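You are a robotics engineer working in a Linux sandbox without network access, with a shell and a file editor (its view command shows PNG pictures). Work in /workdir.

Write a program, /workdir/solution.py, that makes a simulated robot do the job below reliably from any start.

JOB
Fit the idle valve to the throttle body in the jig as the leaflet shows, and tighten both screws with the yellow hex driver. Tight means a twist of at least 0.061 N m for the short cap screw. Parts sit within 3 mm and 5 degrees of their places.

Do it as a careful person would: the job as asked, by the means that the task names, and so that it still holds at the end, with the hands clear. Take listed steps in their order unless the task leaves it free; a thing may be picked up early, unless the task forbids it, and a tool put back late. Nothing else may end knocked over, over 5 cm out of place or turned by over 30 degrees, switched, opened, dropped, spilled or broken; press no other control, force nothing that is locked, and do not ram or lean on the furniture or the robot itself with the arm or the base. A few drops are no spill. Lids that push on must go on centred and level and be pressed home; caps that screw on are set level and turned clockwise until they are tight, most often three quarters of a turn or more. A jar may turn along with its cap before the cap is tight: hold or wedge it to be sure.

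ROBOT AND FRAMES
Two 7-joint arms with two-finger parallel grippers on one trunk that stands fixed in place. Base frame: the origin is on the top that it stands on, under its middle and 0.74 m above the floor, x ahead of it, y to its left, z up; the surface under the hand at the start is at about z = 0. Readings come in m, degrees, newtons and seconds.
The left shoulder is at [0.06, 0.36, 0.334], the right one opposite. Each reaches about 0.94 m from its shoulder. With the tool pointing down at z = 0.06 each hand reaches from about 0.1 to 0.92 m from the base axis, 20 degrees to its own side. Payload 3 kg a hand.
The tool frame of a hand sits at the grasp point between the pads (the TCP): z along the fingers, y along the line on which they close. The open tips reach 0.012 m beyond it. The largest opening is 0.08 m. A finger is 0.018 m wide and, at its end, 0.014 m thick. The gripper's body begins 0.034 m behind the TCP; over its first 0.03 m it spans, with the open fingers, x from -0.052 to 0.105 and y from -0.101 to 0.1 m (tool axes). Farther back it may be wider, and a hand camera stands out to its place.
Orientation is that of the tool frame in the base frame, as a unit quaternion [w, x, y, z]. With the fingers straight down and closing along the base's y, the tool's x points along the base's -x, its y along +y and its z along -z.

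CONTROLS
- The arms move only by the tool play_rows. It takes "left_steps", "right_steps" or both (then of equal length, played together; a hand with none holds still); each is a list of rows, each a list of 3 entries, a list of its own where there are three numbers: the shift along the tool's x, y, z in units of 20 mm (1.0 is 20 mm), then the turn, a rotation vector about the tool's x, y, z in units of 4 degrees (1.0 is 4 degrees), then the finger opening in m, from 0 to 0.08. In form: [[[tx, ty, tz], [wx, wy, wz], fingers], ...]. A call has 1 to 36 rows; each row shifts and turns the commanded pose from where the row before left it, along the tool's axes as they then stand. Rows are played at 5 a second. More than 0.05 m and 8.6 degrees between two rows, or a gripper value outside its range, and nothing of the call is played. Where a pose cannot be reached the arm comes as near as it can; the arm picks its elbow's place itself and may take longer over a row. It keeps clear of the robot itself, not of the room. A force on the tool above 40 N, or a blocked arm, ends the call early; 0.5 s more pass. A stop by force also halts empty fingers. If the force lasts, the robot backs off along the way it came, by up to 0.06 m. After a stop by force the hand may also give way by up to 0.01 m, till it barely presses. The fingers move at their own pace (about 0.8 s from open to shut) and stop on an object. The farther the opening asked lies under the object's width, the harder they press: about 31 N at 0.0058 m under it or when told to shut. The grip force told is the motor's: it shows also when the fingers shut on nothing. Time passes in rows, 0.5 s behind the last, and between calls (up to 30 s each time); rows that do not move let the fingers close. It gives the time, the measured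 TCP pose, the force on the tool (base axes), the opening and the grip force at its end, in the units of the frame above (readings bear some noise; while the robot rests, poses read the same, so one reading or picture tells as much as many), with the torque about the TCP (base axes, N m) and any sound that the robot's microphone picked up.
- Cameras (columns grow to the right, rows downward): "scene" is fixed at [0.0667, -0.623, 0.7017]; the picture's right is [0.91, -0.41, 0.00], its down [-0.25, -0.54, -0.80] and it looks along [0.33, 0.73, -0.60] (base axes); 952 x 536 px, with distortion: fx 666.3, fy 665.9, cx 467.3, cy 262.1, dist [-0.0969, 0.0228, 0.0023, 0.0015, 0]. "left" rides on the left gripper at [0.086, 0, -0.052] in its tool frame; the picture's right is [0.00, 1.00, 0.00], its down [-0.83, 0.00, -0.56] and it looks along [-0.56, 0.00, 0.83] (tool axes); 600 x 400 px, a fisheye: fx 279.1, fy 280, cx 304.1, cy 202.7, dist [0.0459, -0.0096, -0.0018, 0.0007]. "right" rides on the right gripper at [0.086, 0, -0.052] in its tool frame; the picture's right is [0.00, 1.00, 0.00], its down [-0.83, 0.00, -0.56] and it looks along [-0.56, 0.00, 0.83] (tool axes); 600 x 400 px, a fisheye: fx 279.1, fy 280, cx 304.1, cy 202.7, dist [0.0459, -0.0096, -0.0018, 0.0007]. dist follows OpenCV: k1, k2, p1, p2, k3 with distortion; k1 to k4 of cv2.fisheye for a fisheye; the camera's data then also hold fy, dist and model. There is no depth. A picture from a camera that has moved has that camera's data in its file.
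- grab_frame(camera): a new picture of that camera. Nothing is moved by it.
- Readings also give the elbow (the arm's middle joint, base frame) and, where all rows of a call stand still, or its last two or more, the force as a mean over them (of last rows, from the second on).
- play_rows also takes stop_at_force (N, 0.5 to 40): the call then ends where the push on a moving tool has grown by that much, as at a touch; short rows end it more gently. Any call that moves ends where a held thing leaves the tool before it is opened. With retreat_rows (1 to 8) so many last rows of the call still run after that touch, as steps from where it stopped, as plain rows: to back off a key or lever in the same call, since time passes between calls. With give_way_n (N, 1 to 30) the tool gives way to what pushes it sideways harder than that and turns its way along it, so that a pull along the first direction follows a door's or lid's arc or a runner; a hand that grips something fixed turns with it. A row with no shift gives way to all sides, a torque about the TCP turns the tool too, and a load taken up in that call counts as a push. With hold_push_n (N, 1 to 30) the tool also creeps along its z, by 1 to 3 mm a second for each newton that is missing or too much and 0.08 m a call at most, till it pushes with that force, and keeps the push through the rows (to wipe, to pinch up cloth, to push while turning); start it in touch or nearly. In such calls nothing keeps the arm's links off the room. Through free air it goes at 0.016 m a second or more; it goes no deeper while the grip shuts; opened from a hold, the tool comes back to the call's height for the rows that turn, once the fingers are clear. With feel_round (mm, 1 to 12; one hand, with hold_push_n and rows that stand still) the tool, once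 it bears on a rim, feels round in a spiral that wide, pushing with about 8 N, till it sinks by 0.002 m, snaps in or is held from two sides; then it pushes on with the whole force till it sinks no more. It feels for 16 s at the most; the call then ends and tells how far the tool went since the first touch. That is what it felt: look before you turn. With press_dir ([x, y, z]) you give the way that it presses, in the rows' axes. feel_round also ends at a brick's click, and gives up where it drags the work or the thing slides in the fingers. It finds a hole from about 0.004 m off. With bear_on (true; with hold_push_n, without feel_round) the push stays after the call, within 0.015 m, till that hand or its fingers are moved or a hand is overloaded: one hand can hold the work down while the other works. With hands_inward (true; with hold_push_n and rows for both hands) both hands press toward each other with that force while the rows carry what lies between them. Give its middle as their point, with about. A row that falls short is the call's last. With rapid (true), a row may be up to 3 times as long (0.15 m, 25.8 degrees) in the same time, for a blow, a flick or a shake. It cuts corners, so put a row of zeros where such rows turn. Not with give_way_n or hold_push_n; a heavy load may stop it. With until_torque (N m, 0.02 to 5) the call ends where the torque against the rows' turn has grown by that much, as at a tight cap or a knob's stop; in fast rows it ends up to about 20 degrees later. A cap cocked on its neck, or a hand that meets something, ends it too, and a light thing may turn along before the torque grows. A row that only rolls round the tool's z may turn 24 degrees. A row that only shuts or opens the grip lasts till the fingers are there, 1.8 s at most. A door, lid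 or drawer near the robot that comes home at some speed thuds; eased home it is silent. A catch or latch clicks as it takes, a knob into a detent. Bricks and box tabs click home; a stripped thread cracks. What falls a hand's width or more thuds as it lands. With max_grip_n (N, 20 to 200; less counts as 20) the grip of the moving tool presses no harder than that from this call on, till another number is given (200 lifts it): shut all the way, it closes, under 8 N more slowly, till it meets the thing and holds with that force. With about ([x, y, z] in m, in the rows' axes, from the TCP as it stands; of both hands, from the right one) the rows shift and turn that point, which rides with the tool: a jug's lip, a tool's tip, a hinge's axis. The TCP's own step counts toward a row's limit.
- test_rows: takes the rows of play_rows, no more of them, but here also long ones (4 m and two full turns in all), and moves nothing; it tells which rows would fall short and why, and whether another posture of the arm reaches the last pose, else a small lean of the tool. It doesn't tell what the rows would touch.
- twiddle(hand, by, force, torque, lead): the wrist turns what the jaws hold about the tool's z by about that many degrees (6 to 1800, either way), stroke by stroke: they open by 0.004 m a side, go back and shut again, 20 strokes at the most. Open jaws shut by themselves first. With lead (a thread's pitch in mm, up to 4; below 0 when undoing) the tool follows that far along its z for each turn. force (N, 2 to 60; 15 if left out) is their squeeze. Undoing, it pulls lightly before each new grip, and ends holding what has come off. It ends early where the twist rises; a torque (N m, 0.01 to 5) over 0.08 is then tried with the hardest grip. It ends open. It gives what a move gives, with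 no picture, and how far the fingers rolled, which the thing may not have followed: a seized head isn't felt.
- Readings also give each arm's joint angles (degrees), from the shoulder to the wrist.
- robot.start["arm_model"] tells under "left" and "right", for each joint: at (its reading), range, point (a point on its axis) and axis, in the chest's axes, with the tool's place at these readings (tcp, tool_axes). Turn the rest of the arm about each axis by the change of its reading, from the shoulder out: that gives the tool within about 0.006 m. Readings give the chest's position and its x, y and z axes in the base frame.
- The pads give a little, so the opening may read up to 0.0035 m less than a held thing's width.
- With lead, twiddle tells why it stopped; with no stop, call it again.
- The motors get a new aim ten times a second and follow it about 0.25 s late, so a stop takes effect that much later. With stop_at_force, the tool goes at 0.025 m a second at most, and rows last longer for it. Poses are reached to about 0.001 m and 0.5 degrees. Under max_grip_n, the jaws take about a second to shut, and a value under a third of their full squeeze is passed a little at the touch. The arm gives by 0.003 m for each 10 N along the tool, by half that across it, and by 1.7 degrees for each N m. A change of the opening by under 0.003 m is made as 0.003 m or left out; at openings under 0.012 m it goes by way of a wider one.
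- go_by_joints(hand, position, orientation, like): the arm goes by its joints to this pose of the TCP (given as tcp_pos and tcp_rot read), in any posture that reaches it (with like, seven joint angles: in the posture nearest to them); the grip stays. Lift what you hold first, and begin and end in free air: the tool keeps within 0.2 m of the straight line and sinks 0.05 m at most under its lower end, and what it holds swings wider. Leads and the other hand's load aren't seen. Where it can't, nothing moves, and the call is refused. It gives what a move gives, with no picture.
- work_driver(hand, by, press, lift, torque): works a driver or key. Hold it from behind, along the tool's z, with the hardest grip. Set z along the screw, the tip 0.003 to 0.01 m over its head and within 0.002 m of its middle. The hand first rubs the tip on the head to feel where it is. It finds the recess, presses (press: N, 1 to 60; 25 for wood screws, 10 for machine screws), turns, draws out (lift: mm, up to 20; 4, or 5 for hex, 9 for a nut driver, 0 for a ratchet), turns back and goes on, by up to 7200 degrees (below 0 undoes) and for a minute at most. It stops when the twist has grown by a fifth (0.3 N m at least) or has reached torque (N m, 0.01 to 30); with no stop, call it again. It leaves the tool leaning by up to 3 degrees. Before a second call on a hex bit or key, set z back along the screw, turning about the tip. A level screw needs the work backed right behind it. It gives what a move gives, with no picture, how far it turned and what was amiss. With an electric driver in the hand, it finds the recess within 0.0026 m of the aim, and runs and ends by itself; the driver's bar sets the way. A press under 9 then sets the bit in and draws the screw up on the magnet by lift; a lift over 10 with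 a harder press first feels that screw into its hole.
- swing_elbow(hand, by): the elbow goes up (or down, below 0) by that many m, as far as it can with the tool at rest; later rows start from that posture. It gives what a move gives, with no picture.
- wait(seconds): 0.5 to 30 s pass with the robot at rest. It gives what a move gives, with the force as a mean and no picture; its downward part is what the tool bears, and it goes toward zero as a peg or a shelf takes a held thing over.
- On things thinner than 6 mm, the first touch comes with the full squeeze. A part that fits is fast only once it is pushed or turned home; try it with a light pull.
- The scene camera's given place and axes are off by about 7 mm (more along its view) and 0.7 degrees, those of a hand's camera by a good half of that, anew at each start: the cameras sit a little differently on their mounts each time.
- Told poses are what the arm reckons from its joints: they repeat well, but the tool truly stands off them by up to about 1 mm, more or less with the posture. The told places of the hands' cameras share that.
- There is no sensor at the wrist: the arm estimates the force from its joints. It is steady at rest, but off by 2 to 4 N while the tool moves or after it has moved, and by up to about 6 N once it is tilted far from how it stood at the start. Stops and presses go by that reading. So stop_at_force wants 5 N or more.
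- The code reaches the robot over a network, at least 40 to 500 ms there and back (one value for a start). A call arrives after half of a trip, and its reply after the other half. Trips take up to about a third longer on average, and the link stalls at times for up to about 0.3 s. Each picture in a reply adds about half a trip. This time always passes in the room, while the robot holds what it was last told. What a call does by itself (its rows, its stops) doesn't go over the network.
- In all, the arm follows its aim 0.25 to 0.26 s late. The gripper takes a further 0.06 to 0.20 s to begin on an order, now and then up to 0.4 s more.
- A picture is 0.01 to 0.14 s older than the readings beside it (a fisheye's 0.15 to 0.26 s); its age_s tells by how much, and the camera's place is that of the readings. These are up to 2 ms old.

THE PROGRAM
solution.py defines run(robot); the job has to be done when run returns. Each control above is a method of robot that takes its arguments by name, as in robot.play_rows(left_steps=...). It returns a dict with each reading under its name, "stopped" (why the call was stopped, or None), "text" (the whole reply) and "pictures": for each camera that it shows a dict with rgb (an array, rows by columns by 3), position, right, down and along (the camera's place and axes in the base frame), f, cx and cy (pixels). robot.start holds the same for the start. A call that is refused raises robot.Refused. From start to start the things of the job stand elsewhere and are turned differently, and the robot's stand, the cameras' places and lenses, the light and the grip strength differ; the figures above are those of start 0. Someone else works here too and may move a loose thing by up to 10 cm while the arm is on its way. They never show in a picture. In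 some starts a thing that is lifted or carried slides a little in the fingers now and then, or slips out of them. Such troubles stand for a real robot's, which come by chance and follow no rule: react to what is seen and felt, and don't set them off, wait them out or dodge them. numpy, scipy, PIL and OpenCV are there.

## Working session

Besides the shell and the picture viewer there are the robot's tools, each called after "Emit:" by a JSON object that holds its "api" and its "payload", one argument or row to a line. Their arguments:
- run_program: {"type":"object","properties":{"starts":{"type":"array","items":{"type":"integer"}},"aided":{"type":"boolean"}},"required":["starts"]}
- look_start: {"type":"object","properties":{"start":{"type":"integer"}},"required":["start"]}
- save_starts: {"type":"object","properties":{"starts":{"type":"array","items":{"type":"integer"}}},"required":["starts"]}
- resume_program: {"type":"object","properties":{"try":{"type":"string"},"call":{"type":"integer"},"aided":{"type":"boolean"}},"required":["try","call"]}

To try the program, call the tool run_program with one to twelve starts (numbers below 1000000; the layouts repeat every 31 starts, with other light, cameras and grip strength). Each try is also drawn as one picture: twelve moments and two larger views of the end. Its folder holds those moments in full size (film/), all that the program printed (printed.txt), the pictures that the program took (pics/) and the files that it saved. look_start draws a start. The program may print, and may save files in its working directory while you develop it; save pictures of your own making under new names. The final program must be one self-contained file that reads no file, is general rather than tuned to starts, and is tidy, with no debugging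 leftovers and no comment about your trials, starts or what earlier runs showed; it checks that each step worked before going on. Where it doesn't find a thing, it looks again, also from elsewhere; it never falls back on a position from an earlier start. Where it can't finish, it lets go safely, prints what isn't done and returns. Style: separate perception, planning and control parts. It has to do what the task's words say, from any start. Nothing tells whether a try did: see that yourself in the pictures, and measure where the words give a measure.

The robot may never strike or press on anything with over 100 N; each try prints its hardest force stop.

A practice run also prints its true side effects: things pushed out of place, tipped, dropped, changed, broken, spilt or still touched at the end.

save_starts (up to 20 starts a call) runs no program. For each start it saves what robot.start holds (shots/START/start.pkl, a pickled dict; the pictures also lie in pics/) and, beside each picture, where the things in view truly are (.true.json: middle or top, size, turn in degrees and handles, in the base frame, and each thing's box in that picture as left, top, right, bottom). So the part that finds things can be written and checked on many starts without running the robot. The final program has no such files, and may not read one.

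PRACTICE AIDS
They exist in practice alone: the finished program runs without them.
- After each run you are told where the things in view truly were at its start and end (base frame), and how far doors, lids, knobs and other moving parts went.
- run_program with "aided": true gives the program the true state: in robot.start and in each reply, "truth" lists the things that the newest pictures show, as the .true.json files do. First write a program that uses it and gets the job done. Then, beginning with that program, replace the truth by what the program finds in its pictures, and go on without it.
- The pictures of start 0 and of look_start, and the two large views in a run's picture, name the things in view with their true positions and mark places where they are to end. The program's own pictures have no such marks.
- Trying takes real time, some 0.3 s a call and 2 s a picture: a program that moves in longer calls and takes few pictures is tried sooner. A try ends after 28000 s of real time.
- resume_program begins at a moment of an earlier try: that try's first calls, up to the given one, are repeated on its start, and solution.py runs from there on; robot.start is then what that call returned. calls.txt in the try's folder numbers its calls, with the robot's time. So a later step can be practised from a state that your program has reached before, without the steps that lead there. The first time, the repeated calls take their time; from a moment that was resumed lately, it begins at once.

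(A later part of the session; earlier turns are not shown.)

```bash
cd /workdir && ls runs | tail -8 && wc -l src/* && cat runs/029_start47/log.txt | cut -c1-220 | tail -150
```

```text
025_start3
025_start30
025_start8
026_start47
027_start1
027_start47
028_start47
029_start47
   281 src/a_geometry.py
   113 src/b_models.py
   384 src/c_perception.py
   483 src/d_planning.py
   232 src/e_control.py
   613 src/f_job.py
  2106 total
[c456 t940 r507]   move held [ -0.51  23.53 118.17] ax[ 0.5  0.4 57.3] x-141 err[0.06 0.02 1.3 ] F[-0.9 -1.7  1.2] gap 26.6
[c457 t944 r511]   move held [ -0.21  23.4  117.77] ax[ 0.6 -0.  57.3] x179 err[ 0.62 -0.17  0.9 ] F[ 1.  -1.   1.8] gap 26.6
[c457 t944 r511] entered yaw 50 nudge [0. 0. 0.] top 119.2 depth 1.4 12s
[c458 t948 r517]   roll 244 False held [ -0.12  23.11 117.58] ax[-0.3  0.7 57.3] x-65 err[-0.1  -0.55  0.  ] F[ 0.1 -1.3  3.8] gap 26.6 tw 0.00 J7 81
[c459 t949 r518]   move held [ -0.57  23.8  119.87] ax[ 0.1  0.6 57.3] x-62 err[ 0.2  -0.05 -1.7 ] F[-0.7 -0.1 -0.3] gap 26.6
[c460 t953 r521]   roll -241 False held [ -0.46  23.94 119.77] ax[ 0.2 -0.1 57.3] x179 err[-0.39  0.13 -1.8 ] F[-0.9  0.5 -1.4] gap 26.6 tw -0.07 J7 -141
[c461 t955 r524]   move held [ -0.31  23.59 117.37] ax[ 0.4 -0.  57.3] x179 err[0.01 0.03 2.1 ] F[-1.3 -2.2  6.8] gap 26.6
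[c462 t958 r527]   move held [ -0.31  23.69 117.37] ax[ 0.4 -0.  57.3] x179 err[0.01 0.13 2.1 ] F[-2.6 -0.8  6.7] gap 26.6
[c463 t962 r531]   move held [ -0.52  24.06 117.37] ax[ 0.5  0.2 57.3] x-131 err[0.05 0.03 2.1 ] F[-0.6 -1.1  6.9] gap 26.6
[c464 t966 r535]   move held [ -0.29  23.9  117.27] ax[ 0.6 -0.  57.3] x-171 err[0.49 0.11 2.  ] F[-0.5 -1.   8. ] gap 26.6
[c465 t970 r539]   move held [ -0.47  24.3  117.27] ax[ 0.6  0.1 57.3] x-141 err[0.33 0.32 2.  ] F[-0.8 -1.5  7.7] gap 26.6
[c466 t973 r543]   move held [  0.09  23.98 115.47] ax[ 0.4 -0.1 57.3] x-161 err[ 0.39 -0.09  0.2 ] F[-0.4 -0.2  3.5] gap 26.6
[c466 t973 r543] entered yaw 30 nudge [0. 0. 0.] top 117.6 depth 2.1 21s
[c467 t977 r547]   roll 244 False held [ -0.12  22.97 114.77] ax[ 0.   0.7 57.3] x-46 err[ 0.92 -0.66  0.  ] F[ 0.  -1.9  6.3] gap 26.6 tw 0.16 J7 65
[c468 t979 r549]   move held [ -0.87  23.84 119.88] ax[ 0.2  0.6 57.3] x-42 err[ 0.62  0.04 -1.9 ] F[-1.2 -0.8 -2.6] gap 26.6
[c469 t982 r553]   roll -241 False held [ -1.12  24.01 119.57] ax[ 0.6  0.2 57.3] x-161 err[-0.42  0.5  -2.2 ] F[-0.4 -0.1 -1.9] gap 26.6 tw 0.06 J7 -158
[c470 t984 r555]   move held [ -0.22  23.8  114.77] ax[ 0.6  0.2 57.3] x-161 err[ 0.48  0.3  -0.7 ] F[ 0.1 -1.5  3.2] gap 26.6
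[c470 t984 r555] entered yaw 30 nudge [0. 0. 0.] top 117.8 depth 3.0 2s
[c471 t988 r560]   roll 244 False held [ -0.07  23.34 114.47] ax[-0.3  0.5 57.3] x-45 err[ 0.31 -0.57  0.  ] F[-0.1 -2.1  3.9] gap 26.6 tw 0.17 J7 66
[c472 t990 r561]   move held [ -0.81  23.97 119.27] ax[ 0.   0.7 57.3] x-42 err[ 0.21  0.33 -2.2 ] F[-1.2 -0.7 -0.9] gap 26.6
[c473 t993 r565]   roll -241 False held [ -0.96  24.6  119.57] ax[ 0.2 -0.2 57.3] x-161 err[-1.13  0.2  -1.9 ] F[-0.8 -1.  -1. ] gap 26.6 tw 0.08 J7 -157
[c474 t996 r567]   move held [ -0.52  23.76 114.17] ax[ 0.2 -0.1 57.3] x-161 err[-0.73 -0.4  -1.  ] F[ 0.  -0.8  2.1] gap 26.6
[c474 t996 r567] entered yaw 30 nudge [0. 0. 0.] top 117.5 depth 3.3 2s
[c475 t999 r572]   roll 244 False held [ -0.12  23.38 113.68] ax[-0.5  0.5 57.3] x-46 err[-0.3  -0.58  0.  ] F[-0.5 -0.1  4.1] gap 26.6 tw 0.12 J7 67
[c476 t1001 r573]   move held [ -0.54  23.96 119.47] ax[-0.1  0.3 57.3] x-42 err[ 0.2  -0.38 -1.2 ] F[-0.6  1.4 -1.5] gap 26.6
[c477 t1004 r577]   roll -241 False held [ -0.51  24.46 119.17] ax[ 0.3 -0.2 57.3] x-161 err[-0.44  0.09 -1.5 ] F[ 0.4 -0.5 -1.1] gap 26.6 tw 0.12 J7 -157
[c478 t1007 r579]   move held [ -0.27  23.92 113.67] ax[ 0.3 -0.1 57.3] x-161 err[-0.24 -0.21 -0.7 ] F[-0.7 -0.6  1.4] gap 26.6
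[c478 t1007 r579] entered yaw 30 nudge [0. 0. 0.] top 116.7 depth 3.0 2s
[c479 t1011 r584]   roll 244 False held [ -0.01  23.15 113.08] ax[-0.5  0.6 57.3] x-46 err[-0.11 -0.59  0.  ] F[-0.2 -0.7  4. ] gap 26.6 tw -0.11 J7 68
[c480 t1012 r585]   move held [ -1.17  24.15 118.08] ax[ 0.2  0.6 57.3] x-42 err[ 0.29  0.31 -2.  ] F[-1.1 -0.1 -0.7] gap 26.6
[c481 t1016 r589]   roll -241 False held [ -0.75  24.22 118.47] ax[ 0.4 -0.2 57.3] x-161 err[-0.44 -0.12 -1.6 ] F[-0.1  0.  -0.9] gap 26.6 tw 0.06 J7 -156
[c482 t1018 r591]   move held [ -0.61  23.88 113.07] ax[ 0.4 -0.1 57.3] x-161 err[-0.34 -0.22 -0.7 ] F[-0.9 -1.   2.6] gap 26.6
[c482 t1018 r591] entered yaw 30 nudge [0. 0. 0.] top 116.1 depth 3.0 2s
[c483 t1022 r597]   roll 244 False held [ -0.08  23.39 112.48] ax[-0.5  0.9 57.3] x-45 err[-0.21  0.21  0.  ] F[-0.3 -1.6  4.4] gap 26.6 tw 0.04 J7 68
[c484 t1023 r598]   move held [ -0.73  23.73 118.07] ax[-0.1  0.5 57.3] x-42 err[ 0.09 -0.39 -1.4 ] F[-1.3 -0.5 -0.9] gap 26.6
[c485 t1026 r602]   roll -241 False held [ -0.6   24.18 118.27] ax[ 0.5 -0.2 57.3] x-161 err[-0.05 -0.13 -1.2 ] F[-1.   0.5 -1.7] gap 26.6 tw 0.07 J7 -156
[c486 t1029 r604]   move held [ -0.36  23.64 112.87] ax[ 0.5 -0.1 57.3] x-161 err[ 0.15 -0.43 -0.3 ] F[-0.1  0.1  1.1] gap 26.6
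[c486 t1029 r604] entered yaw 30 nudge [0. 0. 0.] top 115.5 depth 2.6 2s
[c487 t1033 r610]   roll 244 False held [ -0.14  23.21 111.78] ax[-0.3  0.7 57.3] x-46 err[ 0.08 -0.4   0.  ] F[0.2 0.4 2.8] gap 26.6 tw -0.04 J7 68
[c488 t1035 r612]   move held [ -1.2   24.14 117.17] ax[-0.2  0.5 57.3] x-42 err[-0.62  0.1  -1.6 ] F[-1.6 -1.4 -1.9] gap 26.6
[c489 t1038 r616]   roll -241 False held [  0.18  24.16 117.67] ax[ 0.2 -0.1 57.3] x-162 err[-0.06 -0.03 -1.1 ] F[ 0.2  0.6 -0.4] gap 26.6 tw 0.09 J7 -156
[c490 t1040 r618]   move held [ -0.37  23.82 111.97] ax[ 0.3 -0.1 57.3] x-161 err[-0.36 -0.33 -0.5 ] F[-2.1  0.   2.3] gap 26.6
[c490 t1040 r618] entered yaw 30 nudge [0. 0. 0.] top 114.8 depth 2.8 2s
[c491 t1044 r623]   roll 244 False held [ -0.39  23.28 111.38] ax[-0.6  0.6 57.3] x-45 err[-0.83 -0.61  0.  ] F[-0.6 -2.   7.3] gap 26.6 tw -0.04 J7 68
[c492 t1046 r625]   move held [ -0.74  22.96 116.47] ax[-0.1  0.3 57.3] x-42 err[-0.03 -1.41 -1.9 ] F[-0.4 -0.7 -1.1] gap 26.6
[c493 t1049 r628]   roll -241 False held [ -0.51  23.88 116.17] ax[ 0.4 -0.1 57.3] x-162 err[-0.26 -0.24 -2.2 ] F[-1.7 -0.3 -1.6] gap 26.6 tw 0.18 J7 -156
[c494 t1051 r631]   move held [ -0.31  23.68 111.17] ax[ 0.4 -0.1 57.3] x-161 err[-0.06 -0.44 -0.9 ] F[-0.6 -0.7  2.7] gap 26.6
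[c494 t1051 r631] entered yaw 30 nudge [0. 0. 0.] top 114.4 depth 3.2 3s
[c495 t1055 r637]   roll 244 False held [ -0.31  23.36 110.77] ax[-0.2  0.4 57.3] x-46 err[ 0.17 -0.92  0.  ] F[-0.7 -0.7  4.7] gap 26.6 tw -0.08 J7 68
[c496 t1057 r639]   move held [ -0.86  24.25 116.07] ax[-0.3  0.5 57.3] x-42 err[-0.53  0.28 -1.7 ] F[-1.1  0.1 -2.3] gap 26.6
[c497 t1060 r643]   roll -241 False held [ -0.55  24.22 115.57] ax[ 0.4 -0.2 57.3] x-161 err[-0.27 -0.15 -2.2 ] F[-0.9 -0.1 -2.2] gap 26.6 tw -0.09 J7 -156
[c498 t1062 r646]   move held [ -0.36  24.14 110.87] ax[ 0.5 -0.1 57.3] x-161 err[ 0.22  0.08 -0.6 ] F[-0.5  0.6  2.5] gap 26.6
[c498 t1062 r646] entered yaw 30 nudge [0. 0. 0.] top 113.8 depth 2.9 3s
[c499 t1064 r649]   roll 244 True held [ -0.17  23.95 110.48] ax[-0.2 -0.3 57.3] x140 err[0. 0. 0.] F[-0.9  0.  -0.3] gap 26.6 tw -0.01 J7 -102
[c500 t1065 r650]   roll 3 False held [ -0.07  23.83 110.48] ax[-0.2 -0.3 57.3] x137 err[ 0.11 -0.09  0.  ] F[-1.9 -0.6  0.4] gap 26.6 tw 0.07 J7 -99
[c501 t1066 r652]   roll 3 False held [ -0.21  23.91 110.47] ax[-0.2 -0.4 57.3] x135 err[ 0.21 -0.08  0.  ] F[-0.4  0.2 -0.5] gap 26.6 tw 0.34 J7 -97
[c502 t1067 r653]   roll -4 False held [ -0.3   23.92 110.47] ax[-0.1 -0.4 57.3] x138 err[ 0.1  -0.09  0.  ] F[-0.4  0.6 -0.1] gap 26.6 tw -0.01 J7 -100
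[c502 t1067 r653] proof True idle 0.09 head 113.5
[c503 t1069 r655]   move held [ -0.3   23.42 165.97] ax[-0.1 -0.4 57.3] x138 err[ 0.08 -0.63  0.9 ] F[-1.2 -1.5 -1.2] gap 26.6
[c503 t1069 r655] seat [ -0.   -24.1  118.34] ax[-0.  -0.  57.3] x105 cost 1.9 0s
[c505 t1073 r659]    travel left [300. 520. 380.] cost 1.0 [-29. -51.  -4. 154.  -3.  76. -31.] off 1 4.1s
[c506 t1075 r661]    travel right [ 361. -198.  289.] cost 1.9 [ 21. -34.   7. 158.   4.  57. -80.] off 1 1.4s
[c507 t1076 r662]   roll 58 False held [ -0.17 -24.79 165.18] ax[-0.2  0.2 57.3] x47 err[ 0.34 -0.94  0.23] F[-0.7 -0.7 -1.2] gap 26.6 tw -0.10 J7 -28
[c510 t1087 r676]    travel left [398. -97. 130.] cost 4.6 [ 26.  30.  13. 117.  63.  63.  79.] off 1 9.6s
[c511 t1089 r678]   feel left 0.0  held [  0.45 -23.71 130.37] ax[-0.5 -0.3 57.3] x47 err[0.57 0.16 0.02] F[-0.8 -0.2 -1.6] gap 26.6
[c513 t1089 r682] held driver like 0.45 views 2 at [  0.55 -24.17 131.14] ax[-0.1 -0.3 57.3] x46 change [-0.26 -0.4   0.77  0.31  0.25 -0.07] 1.3s
[c514 t1094 r686]   roll -180 False held [ -0.01 -24.44 131.34] ax[ 0.1  0.1 57.3] x-134 err[ 0.02 -0.15  0.22] F[-0.4  0.4 -0.2] gap 26.6 tw 0.01 J7 -189
[c516 t1094 r690] held driver like 0.67 views 2 at [  0.66 -25.46 131.23] ax[ 0.8  0.7 57.3] x-134 change [ 0.27  1.19 -0.12 -0.02 -0.88  0.19] 1.3s
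[c516 t1094 r690] lined up bias [ 0.33 -0.51 -0.  ] load [ -0.03   0.18 123.72] screw [  0.  -24.1  97.5] ax[-0.  -0.  57.3] x-60
[c517 t1098 r693]   move held [ -0.6  -26.28 122.43] ax[ 0.8  0.9 57.3] x-133 err[-0.1   0.    0.12] F[-1.3 -0.1 -0.4] gap 26.6
[c518 t1101 r695]   feel left 7.7 STOPPED held [ -0.   -25.88 119.03] ax[ 0.8  0.9 57.3] x-133 err[0.5 0.4 0. ] F[-1.7  0.3  1.3] gap 26.6
[c518 t1101 r695] felt head 119.1
[c519 t1103 r697]   move held [ -0.23 -24.1  117.93] ax[ 0.9  1.  57.3] x-133 err[ 0.47 -0.04  1.2 ] F[-1.3 -2.   2. ] gap 26.6
[c520 t1106 r700]   move held [ -0.13 -24.   117.93] ax[ 0.9  1.  57.3] x-133 err[0.57 0.06 1.2 ] F[-1.4 -1.2  2.9] gap 26.6
[c521 t1109 r703]   move held [  0.   -24.19 117.83] ax[ 1.   0.9 57.3] x-143 err[ 0.7  -0.21  1.1 ] F[-1.2 -0.9  1.5] gap 26.6
[c522 t1113 r707]   move held [ -0.13 -23.44 118.83] ax[ 1.3  0.1 57.3] x177 err[0.7  0.36 2.1 ] F[-0.7 -0.3  3.7] gap 26.6
[c523 t1117 r710]   move held [  0.28 -23.89 116.93] ax[ 0.9  0.8 57.3] x-153 err[0.5  0.18 0.2 ] F[-0.4 -1.3 -0.4] gap 26.6
[c523 t1117 r710] entered yaw 20 nudge [0. 0. 0.] top 119.1 depth 2.1 16s
[c524 t1120 r715]   roll 244 False held [  0.24 -24.89 115.33] ax[-1.1  1.2 57.3] x-37 err[ 0.13 -0.08  0.  ] F[ 1.6 -2.2  3. ] gap 26.6 tw 0.04 J7 50
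[c525 t1122 r716]   move held [ -0.34 -23.9  120.83] ax[-1.   0.3 57.3] x-34 err[-0.27 -0.98 -1.5 ] F[-0.6 -0.2  0.2] gap 26.6
[c526 t1125 r720]   roll -241 False held [ -0.41 -23.97 120.73] ax[ 0.9  0.3 57.3] x-154 err[-0.19 -0.93 -1.6 ] F[-0.8  1.2  0.3] gap 26.6 tw -0.01 J7 -169
[c527 t1128 r722]   move held [ -0.32 -24.4  115.43] ax[ 1.   0.7 57.3] x-153 err[ 0.21 -0.53 -0.6 ] F[-1.2 -2.   3.6] gap 26.6
[c527 t1128 r722] entered yaw 20 nudge [0. 0. 0.] top 118.4 depth 2.9 2s
[c528 t1132 r726]   roll 244 False held [  0.53 -24.8  114.83] ax[-1.3  1.  57.3] x-38 err[ 0.04 -0.39  0.  ] F[ 0.  -1.5  2.9] gap 26.6 tw -0.01 J7 51
[c529 t1133 r728]   move held [ -0.53 -23.26 120.03] ax[-0.7  0.5 57.3] x-34 err[ 0.24  0.21 -1.8 ] F[-0.8 -0.3 -1.8] gap 26.6
[c530 t1136 r731]   roll -241 False held [ -0.75 -24.1  120.03] ax[ 0.7  0.5 57.3] x-154 err[-0.88 -0.63 -1.8 ] F[-1.4  0.  -0.7] gap 26.6 tw -0.08 J7 -167
[c531 t1139 r733]   move held [ -0.24 -24.19 114.93] ax[ 0.8  0.6 57.3] x-153 err[-0.18 -0.43 -0.6 ] F[-0.9 -2.1  2.4] gap 26.6
[c531 t1139 r733] entered yaw 20 nudge [0. 0. 0.] top 117.9 depth 2.9 2s
[c532 t1142 r737]   roll 244 False held [  0.48 -24.57 114.23] ax[-0.8  1.2 57.3] x-38 err[0.95 0.31 0.  ] F[-1.5 -2.5  3.6] gap 26.6 tw -0.09 J7 53
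[c533 t1144 r739]   move held [ -0.62 -23.4  119.93] ax[-0.9  0.4 57.3] x-35 err[-0.15 -0.09 -1.3 ] F[-1.6 -0.6 -1.5] gap 26.6
[c534 t1147 r742]   roll -241 False held [ -0.35 -23.43 119.63] ax[ 1.   0.3 57.3] x-154 err[ 0.12 -0.34 -1.6 ] F[-0.1  0.4 -1.4] gap 26.6 tw -0.02 J7 -166
[c535 t1150 r744]   move held [ -0.33 -24.12 114.03] ax[ 1.1  0.4 57.3] x-153 err[ 0.32 -0.74 -0.9 ] F[-0.9 -1.4  1.1] gap 26.6
[c535 t1150 r744] entered yaw 20 nudge [0. 0. 0.] top 117.3 depth 3.2 2s
[c536 t1153 r748]   roll 244 False held [  0.1  -24.51 113.43] ax[-1.   1.1 57.3] x-38 err[0.26 0.2  0.  ] F[-1.  -1.8  3.8] gap 26.6 tw -0.03 J7 54
[c537 t1155 r750]   move held [ -0.66 -23.41 118.43] ax[-0.9  0.6 57.3] x-34 err[-0.34  0.2  -2.  ] F[ 0.1 -0.5 -0.5] gap 26.6
[c538 t1158 r753]   roll -241 False held [ -0.25 -24.09 119.43] ax[ 0.7  0.5 57.3] x-154 err[-0.37 -0.64 -1.  ] F[ 0.2 -0.8 -0.7] gap 26.6 tw -0.07 J7 -165
[c539 t1161 r755]   move held [ -0.12 -23.99 113.53] ax[ 0.9  0.8 57.3] x-153 err[ 0.13  0.06 -0.6 ] F[-2.2 -2.5  3.1] gap 26.6
[c539 t1161 r755] entered yaw 20 nudge [0. 0. 0.] top 116.5 depth 2.9 2s
[c540 t1164 r759]   roll 244 False held [  0.43 -24.76 112.73] ax[-0.9  0.9 57.3] x-38 err[ 0.67 -0.61  0.  ] F[-0.3 -1.7  7.3] gap 26.6 tw -0.08 J7 54
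[c541 t1166 r761]   move held [ -0.49 -22.83 117.73] ax[-0.8  0.6 57.3] x-35 err[ 0.07  0.69 -2.  ] F[-1.9  0.9 -0.9] gap 26.6
[c542 t1170 r764]   roll -241 False held [ -0.59 -23.98 117.63] ax[ 1.1  0.3 57.3] x-154 err[ 0.14 -0.85 -2.1 ] F[-0.7 -0.4 -1.6] gap 26.6 tw 0.03 J7 -165
[c543 t1172 r766]   move held [ -0.27 -23.88 112.73] ax[ 1.2  0.5 57.3] x-154 err[ 0.64 -0.45 -0.7 ] F[-2.1 -0.6  3.1] gap 26.6
[c543 t1172 r766] entered yaw 20 nudge [0. 0. 0.] top 115.8 depth 3.0 2s
[c544 t1176 r771]   roll 244 False held [  0.45 -24.8  112.13] ax[-0.9  1.  57.3] x-38 err[ 0.77 -0.41  0.  ] F[-2.  -1.7  7.1] gap 26.6 tw -0.19 J7 54
[c545 t1177 r772]   move held [ -0.12 -23.18 116.83] ax[-1.   0.6 57.3] x-34 err[-0.03  0.49 -2.3 ] F[-0.9  0.  -1.8] gap 26.6
[c546 t1181 r775]   roll -241 False held [ -0.25 -23.69 117.13] ax[ 0.7  0.5 57.3] x-154 err[-0.35 -0.26 -2.  ] F[ 0.   0.3 -0.8] gap 26.6 tw -0.00 J7 -164
[c547 t1183 r777]   move held [ -0.44 -24.19 112.23] ax[ 0.8  0.6 57.3] x-153 err[-0.39 -0.37 -0.6 ] F[-0.1 -0.6  3.2] gap 26.6
[c547 t1183 r777] entered yaw 20 nudge [0. 0. 0.] top 115.2 depth 2.9 2s
[c548 t1187 r782]   roll 244 False held [  0.11 -24.42 111.43] ax[-0.8  1.  57.3] x-38 err[ 0.64 -0.03  0.  ] F[-0.7 -1.9  4.6] gap 26.6 tw -0.02 J7 55
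[c549 t1188 r783]   move held [ -0.42 -23.58 116.83] ax[-1.   0.6 57.3] x-35 err[-0.36  0.17 -1.6 ] F[-1.5  0.5 -1.6] gap 26.6
[c550 t1192 r786]   roll -241 False held [ -0.64 -23.79 116.83] ax[ 0.8  0.6 57.3] x-154 err[-0.59  0.03 -1.6 ] F[-1.7 -0.4 -1.7] gap 26.6 tw -0.05 J7 -164
[c551 t1194 r788]   move held [ -0.48 -24.33 111.43] ax[ 0.8  0.7 57.3] x-153 err[-0.49 -0.27 -0.7 ] F[-0.1 -1.   0.8] gap 26.6
[c551 t1194 r788] entered yaw 20 nudge [0. 0. 0.] top 114.5 depth 3.0 2s
[c552 t1198 r792]   roll 244 False held [ -0.   -24.61 110.83] ax[-1.   1.1 57.3] x-38 err[0.15 0.16 0.  ] F[-1.3 -1.6  4. ] gap 26.6 tw 0.12 J7 55
[c553 t1199 r794]   move held [ -0.12 -23.68 115.93] ax[-1.   0.6 57.3] x-35 err[-0.05  0.06 -1.9 ] F[-0.7  0.2 -1.8] gap 26.6
[c554 t1203 r797]   roll -241 False held [ -0.25 -24.3  115.83] ax[ 0.7  0.5 57.3] x-154 err[-0.38 -0.78 -2.  ] F[-1.5 -1.4 -1.6] gap 26.6 tw 0.01 J7 -164
[c555 t1205 r799]   move held [ -0.29 -24.25 110.93] ax[ 0.9  0.5 57.3] x-154 err[-0.18 -0.68 -0.6 ] F[-1.2 -2.   1.8] gap 26.6
[c555 t1205 r799] entered yaw 20 nudge [0. 0. 0.] top 113.9 depth 2.9 2s
[c556 t1209 r804]   roll 244 False held [  0.35 -24.7  110.13] ax[-0.9  1.  57.3] x-38 err[ 0.65 -0.24  0.  ] F[-1.8 -1.8  6.1] gap 26.6 tw -0.01 J7 55
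[c557 t1210 r806]   move held [  0.3  -23.6  115.13] ax[-0.7  0.6 57.3] x-34 err[ 1.15  0.16 -2.  ] F[-1.7  0.9 -1.2] gap 26.6
[c558 t1214 r809]   roll -241 False held [ -0.56 -23.45 115.73] ax[ 1.   0.8 57.3] x-154 err[-0.07  0.71 -1.4 ] F[-0.8 -0.2 -1. ] gap 26.6 tw -0.03 J7 -164
[c559 t1216 r811]   move held [ -0.5  -24.49 110.23] ax[ 1.   0.9 57.3] x-153 err[-0.07 -0.09 -0.6 ] F[-2.8 -1.7  3.5] gap 26.6
[c559 t1216 r811] entered yaw 20 nudge [0. 0. 0.] top 113.2 depth 2.9 3s
[c560 t1218 r814]   roll 244 True held [ -0.58 -24.2  110.03] ax[ 1.  -0.6 57.3] x157 err[0. 0. 0.] F[-1.3 -0.1 -0.8] gap 26.6 tw 0.05 J7 -120
[c561 t1219 r816]   roll 3 False held [ -0.49 -24.36 110.23] ax[ 1.1 -0.4 57.3] x154 err[0.49 0.5  0.2 ] F[-3.1  0.5 -0.6] gap 26.6 tw -0.11 J7 -117
[c562 t1220 r817]   roll 3 False held [ -0.43 -24.55 110.23] ax[ 1.  -0.3 57.3] x151 err[0.38 0.61 0.2 ] F[-1.6 -1.3 -0.8] gap 26.6 tw 0.10 J7 -114
[c563 t1221 r819]   roll 3 False held [ -0.44 -24.37 110.23] ax[ 0.9 -0.4 57.3] x148 err[0.07 0.61 0.2 ] F[ 0.  -1.3 -2. ] gap 26.6 tw 0.40 J7 -112
[c564 t1222 r820]   roll -4 False held [ -0.32 -24.47 110.23] ax[ 0.9 -0.3 57.3] x152 err[0.18 0.51 0.2 ] F[-2.4 -0.4  0. ] gap 26.6 tw 0.16 J7 -115
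[c564 t1222 r820] proof True idle 0.04 head 113.1
[c565 t1223 r822]   move held [ -0.42 -24.47 165.53] ax[ 0.9 -0.3 57.3] x152 err[ 0.12  0.5  -0.1 ] F[-0.6 -1.3 -1.2] gap 26.6
[c565 t1223 r822] PRINT Done: tightening the screws.
[c568 t1230 r828]    travel left [300. 520. 380.] cost 1.0 [-30. -51.  -3. 154.  -2.  76. -31.] off 0 5.9s
[c568 t1230 r828] seat [  40. -260.    4.] ax[-0.  -0.  57.3] x91 cost 3.0 0s
[c570 t1234 r832]    travel right [ 400. -433.  234.] cost 3.0 [ 30. -36. -45. 160. -34.  52. -77.] off 1 3.7s
[c574 t1243 r842]    travel left [ 448. -345.  157.] cost 5.4 [ 40.  54.  23.  75.  39.  40. -52.] off 0 8.0s
[c575 t1247 r846]   feel left 0.2  held [  40.3  -260.16   62.15] ax[-0.  -0.  57.3] x91 err[ 0.2  -0.24  0.21] F[-1.   0.3 -1. ] gap 26.6
[c577 t1247 r849] held driver like 0.63 views 2 at [  41.21 -259.97   62.86] ax[-0.2  0.1 57.3] x91 change [ 0.19 -0.91  0.71 -0.18  0.19 -0.28] 1.1s
[c578 t1250 r851]   move held [  40.21 -259.57   62.76] ax[-0.2  0.1 57.3] x91 err[-0.2   0.76 -0.1 ] F[-0.8 -0.4  0.8] gap 26.6
[c579 t1252 r852]   feel left 0.2  held [  40.01 -259.77   53.16] ax[-0.2  0.1 57.3] x91 err[-0.38  0.52  0.2 ] F[-1.4 -0.3  0. ] gap 26.6
[c581 t1264 r863]   feel left 2.2 STOPPED held [  40.01 -260.07    3.96] ax[-0.2  0.1 57.3] x91 err[-0.38  0.22  0.  ] F[-1.7 -0.8 -0.6] gap 26.6
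[c582 t1265 r863]   grip 35.6 -> 35.6 0.1
[c587 t1274 r868]    travel right [ 300. -520.  380.] cost 1.3 [-24. -51.  -7. 154.  -6.  77. -58.] off 1 2.6s
[c591 t1282 r872]    travel left [300. 520. 380.] cost 1.0 [-30. -51.  -3. 154.  -2.  76. -31.] off 0 4.0s
[c592 t1286 r874]    travel right [ 462. -490.  159.] cost 0.6 [-19.  16.  -5. 124.  14.  78. -77.] off 0 1.6s
[c595 t1290 r877]    travel right [ 449. -359.  152.] cost 0.7 [   8.   10.    4.  136.  -30.   72. -103.] off 3 1.9s
[c596 t1290 r879] seated driver like 0.71 at [  39.95 -260.31    4.8 ] ax[-0.5 -0.9 57.3] x91 0.4s
[c596 t1290 r879] PRINT Done: putting the driver back.
[c598 t1294 r881]    travel right [ 300. -520.  380.] cost 1.3 [-24. -51.  -7. 154.  -6.  76. -58.] off 1 2.5s
[c598 t1294 r881] END NoneType: None
```

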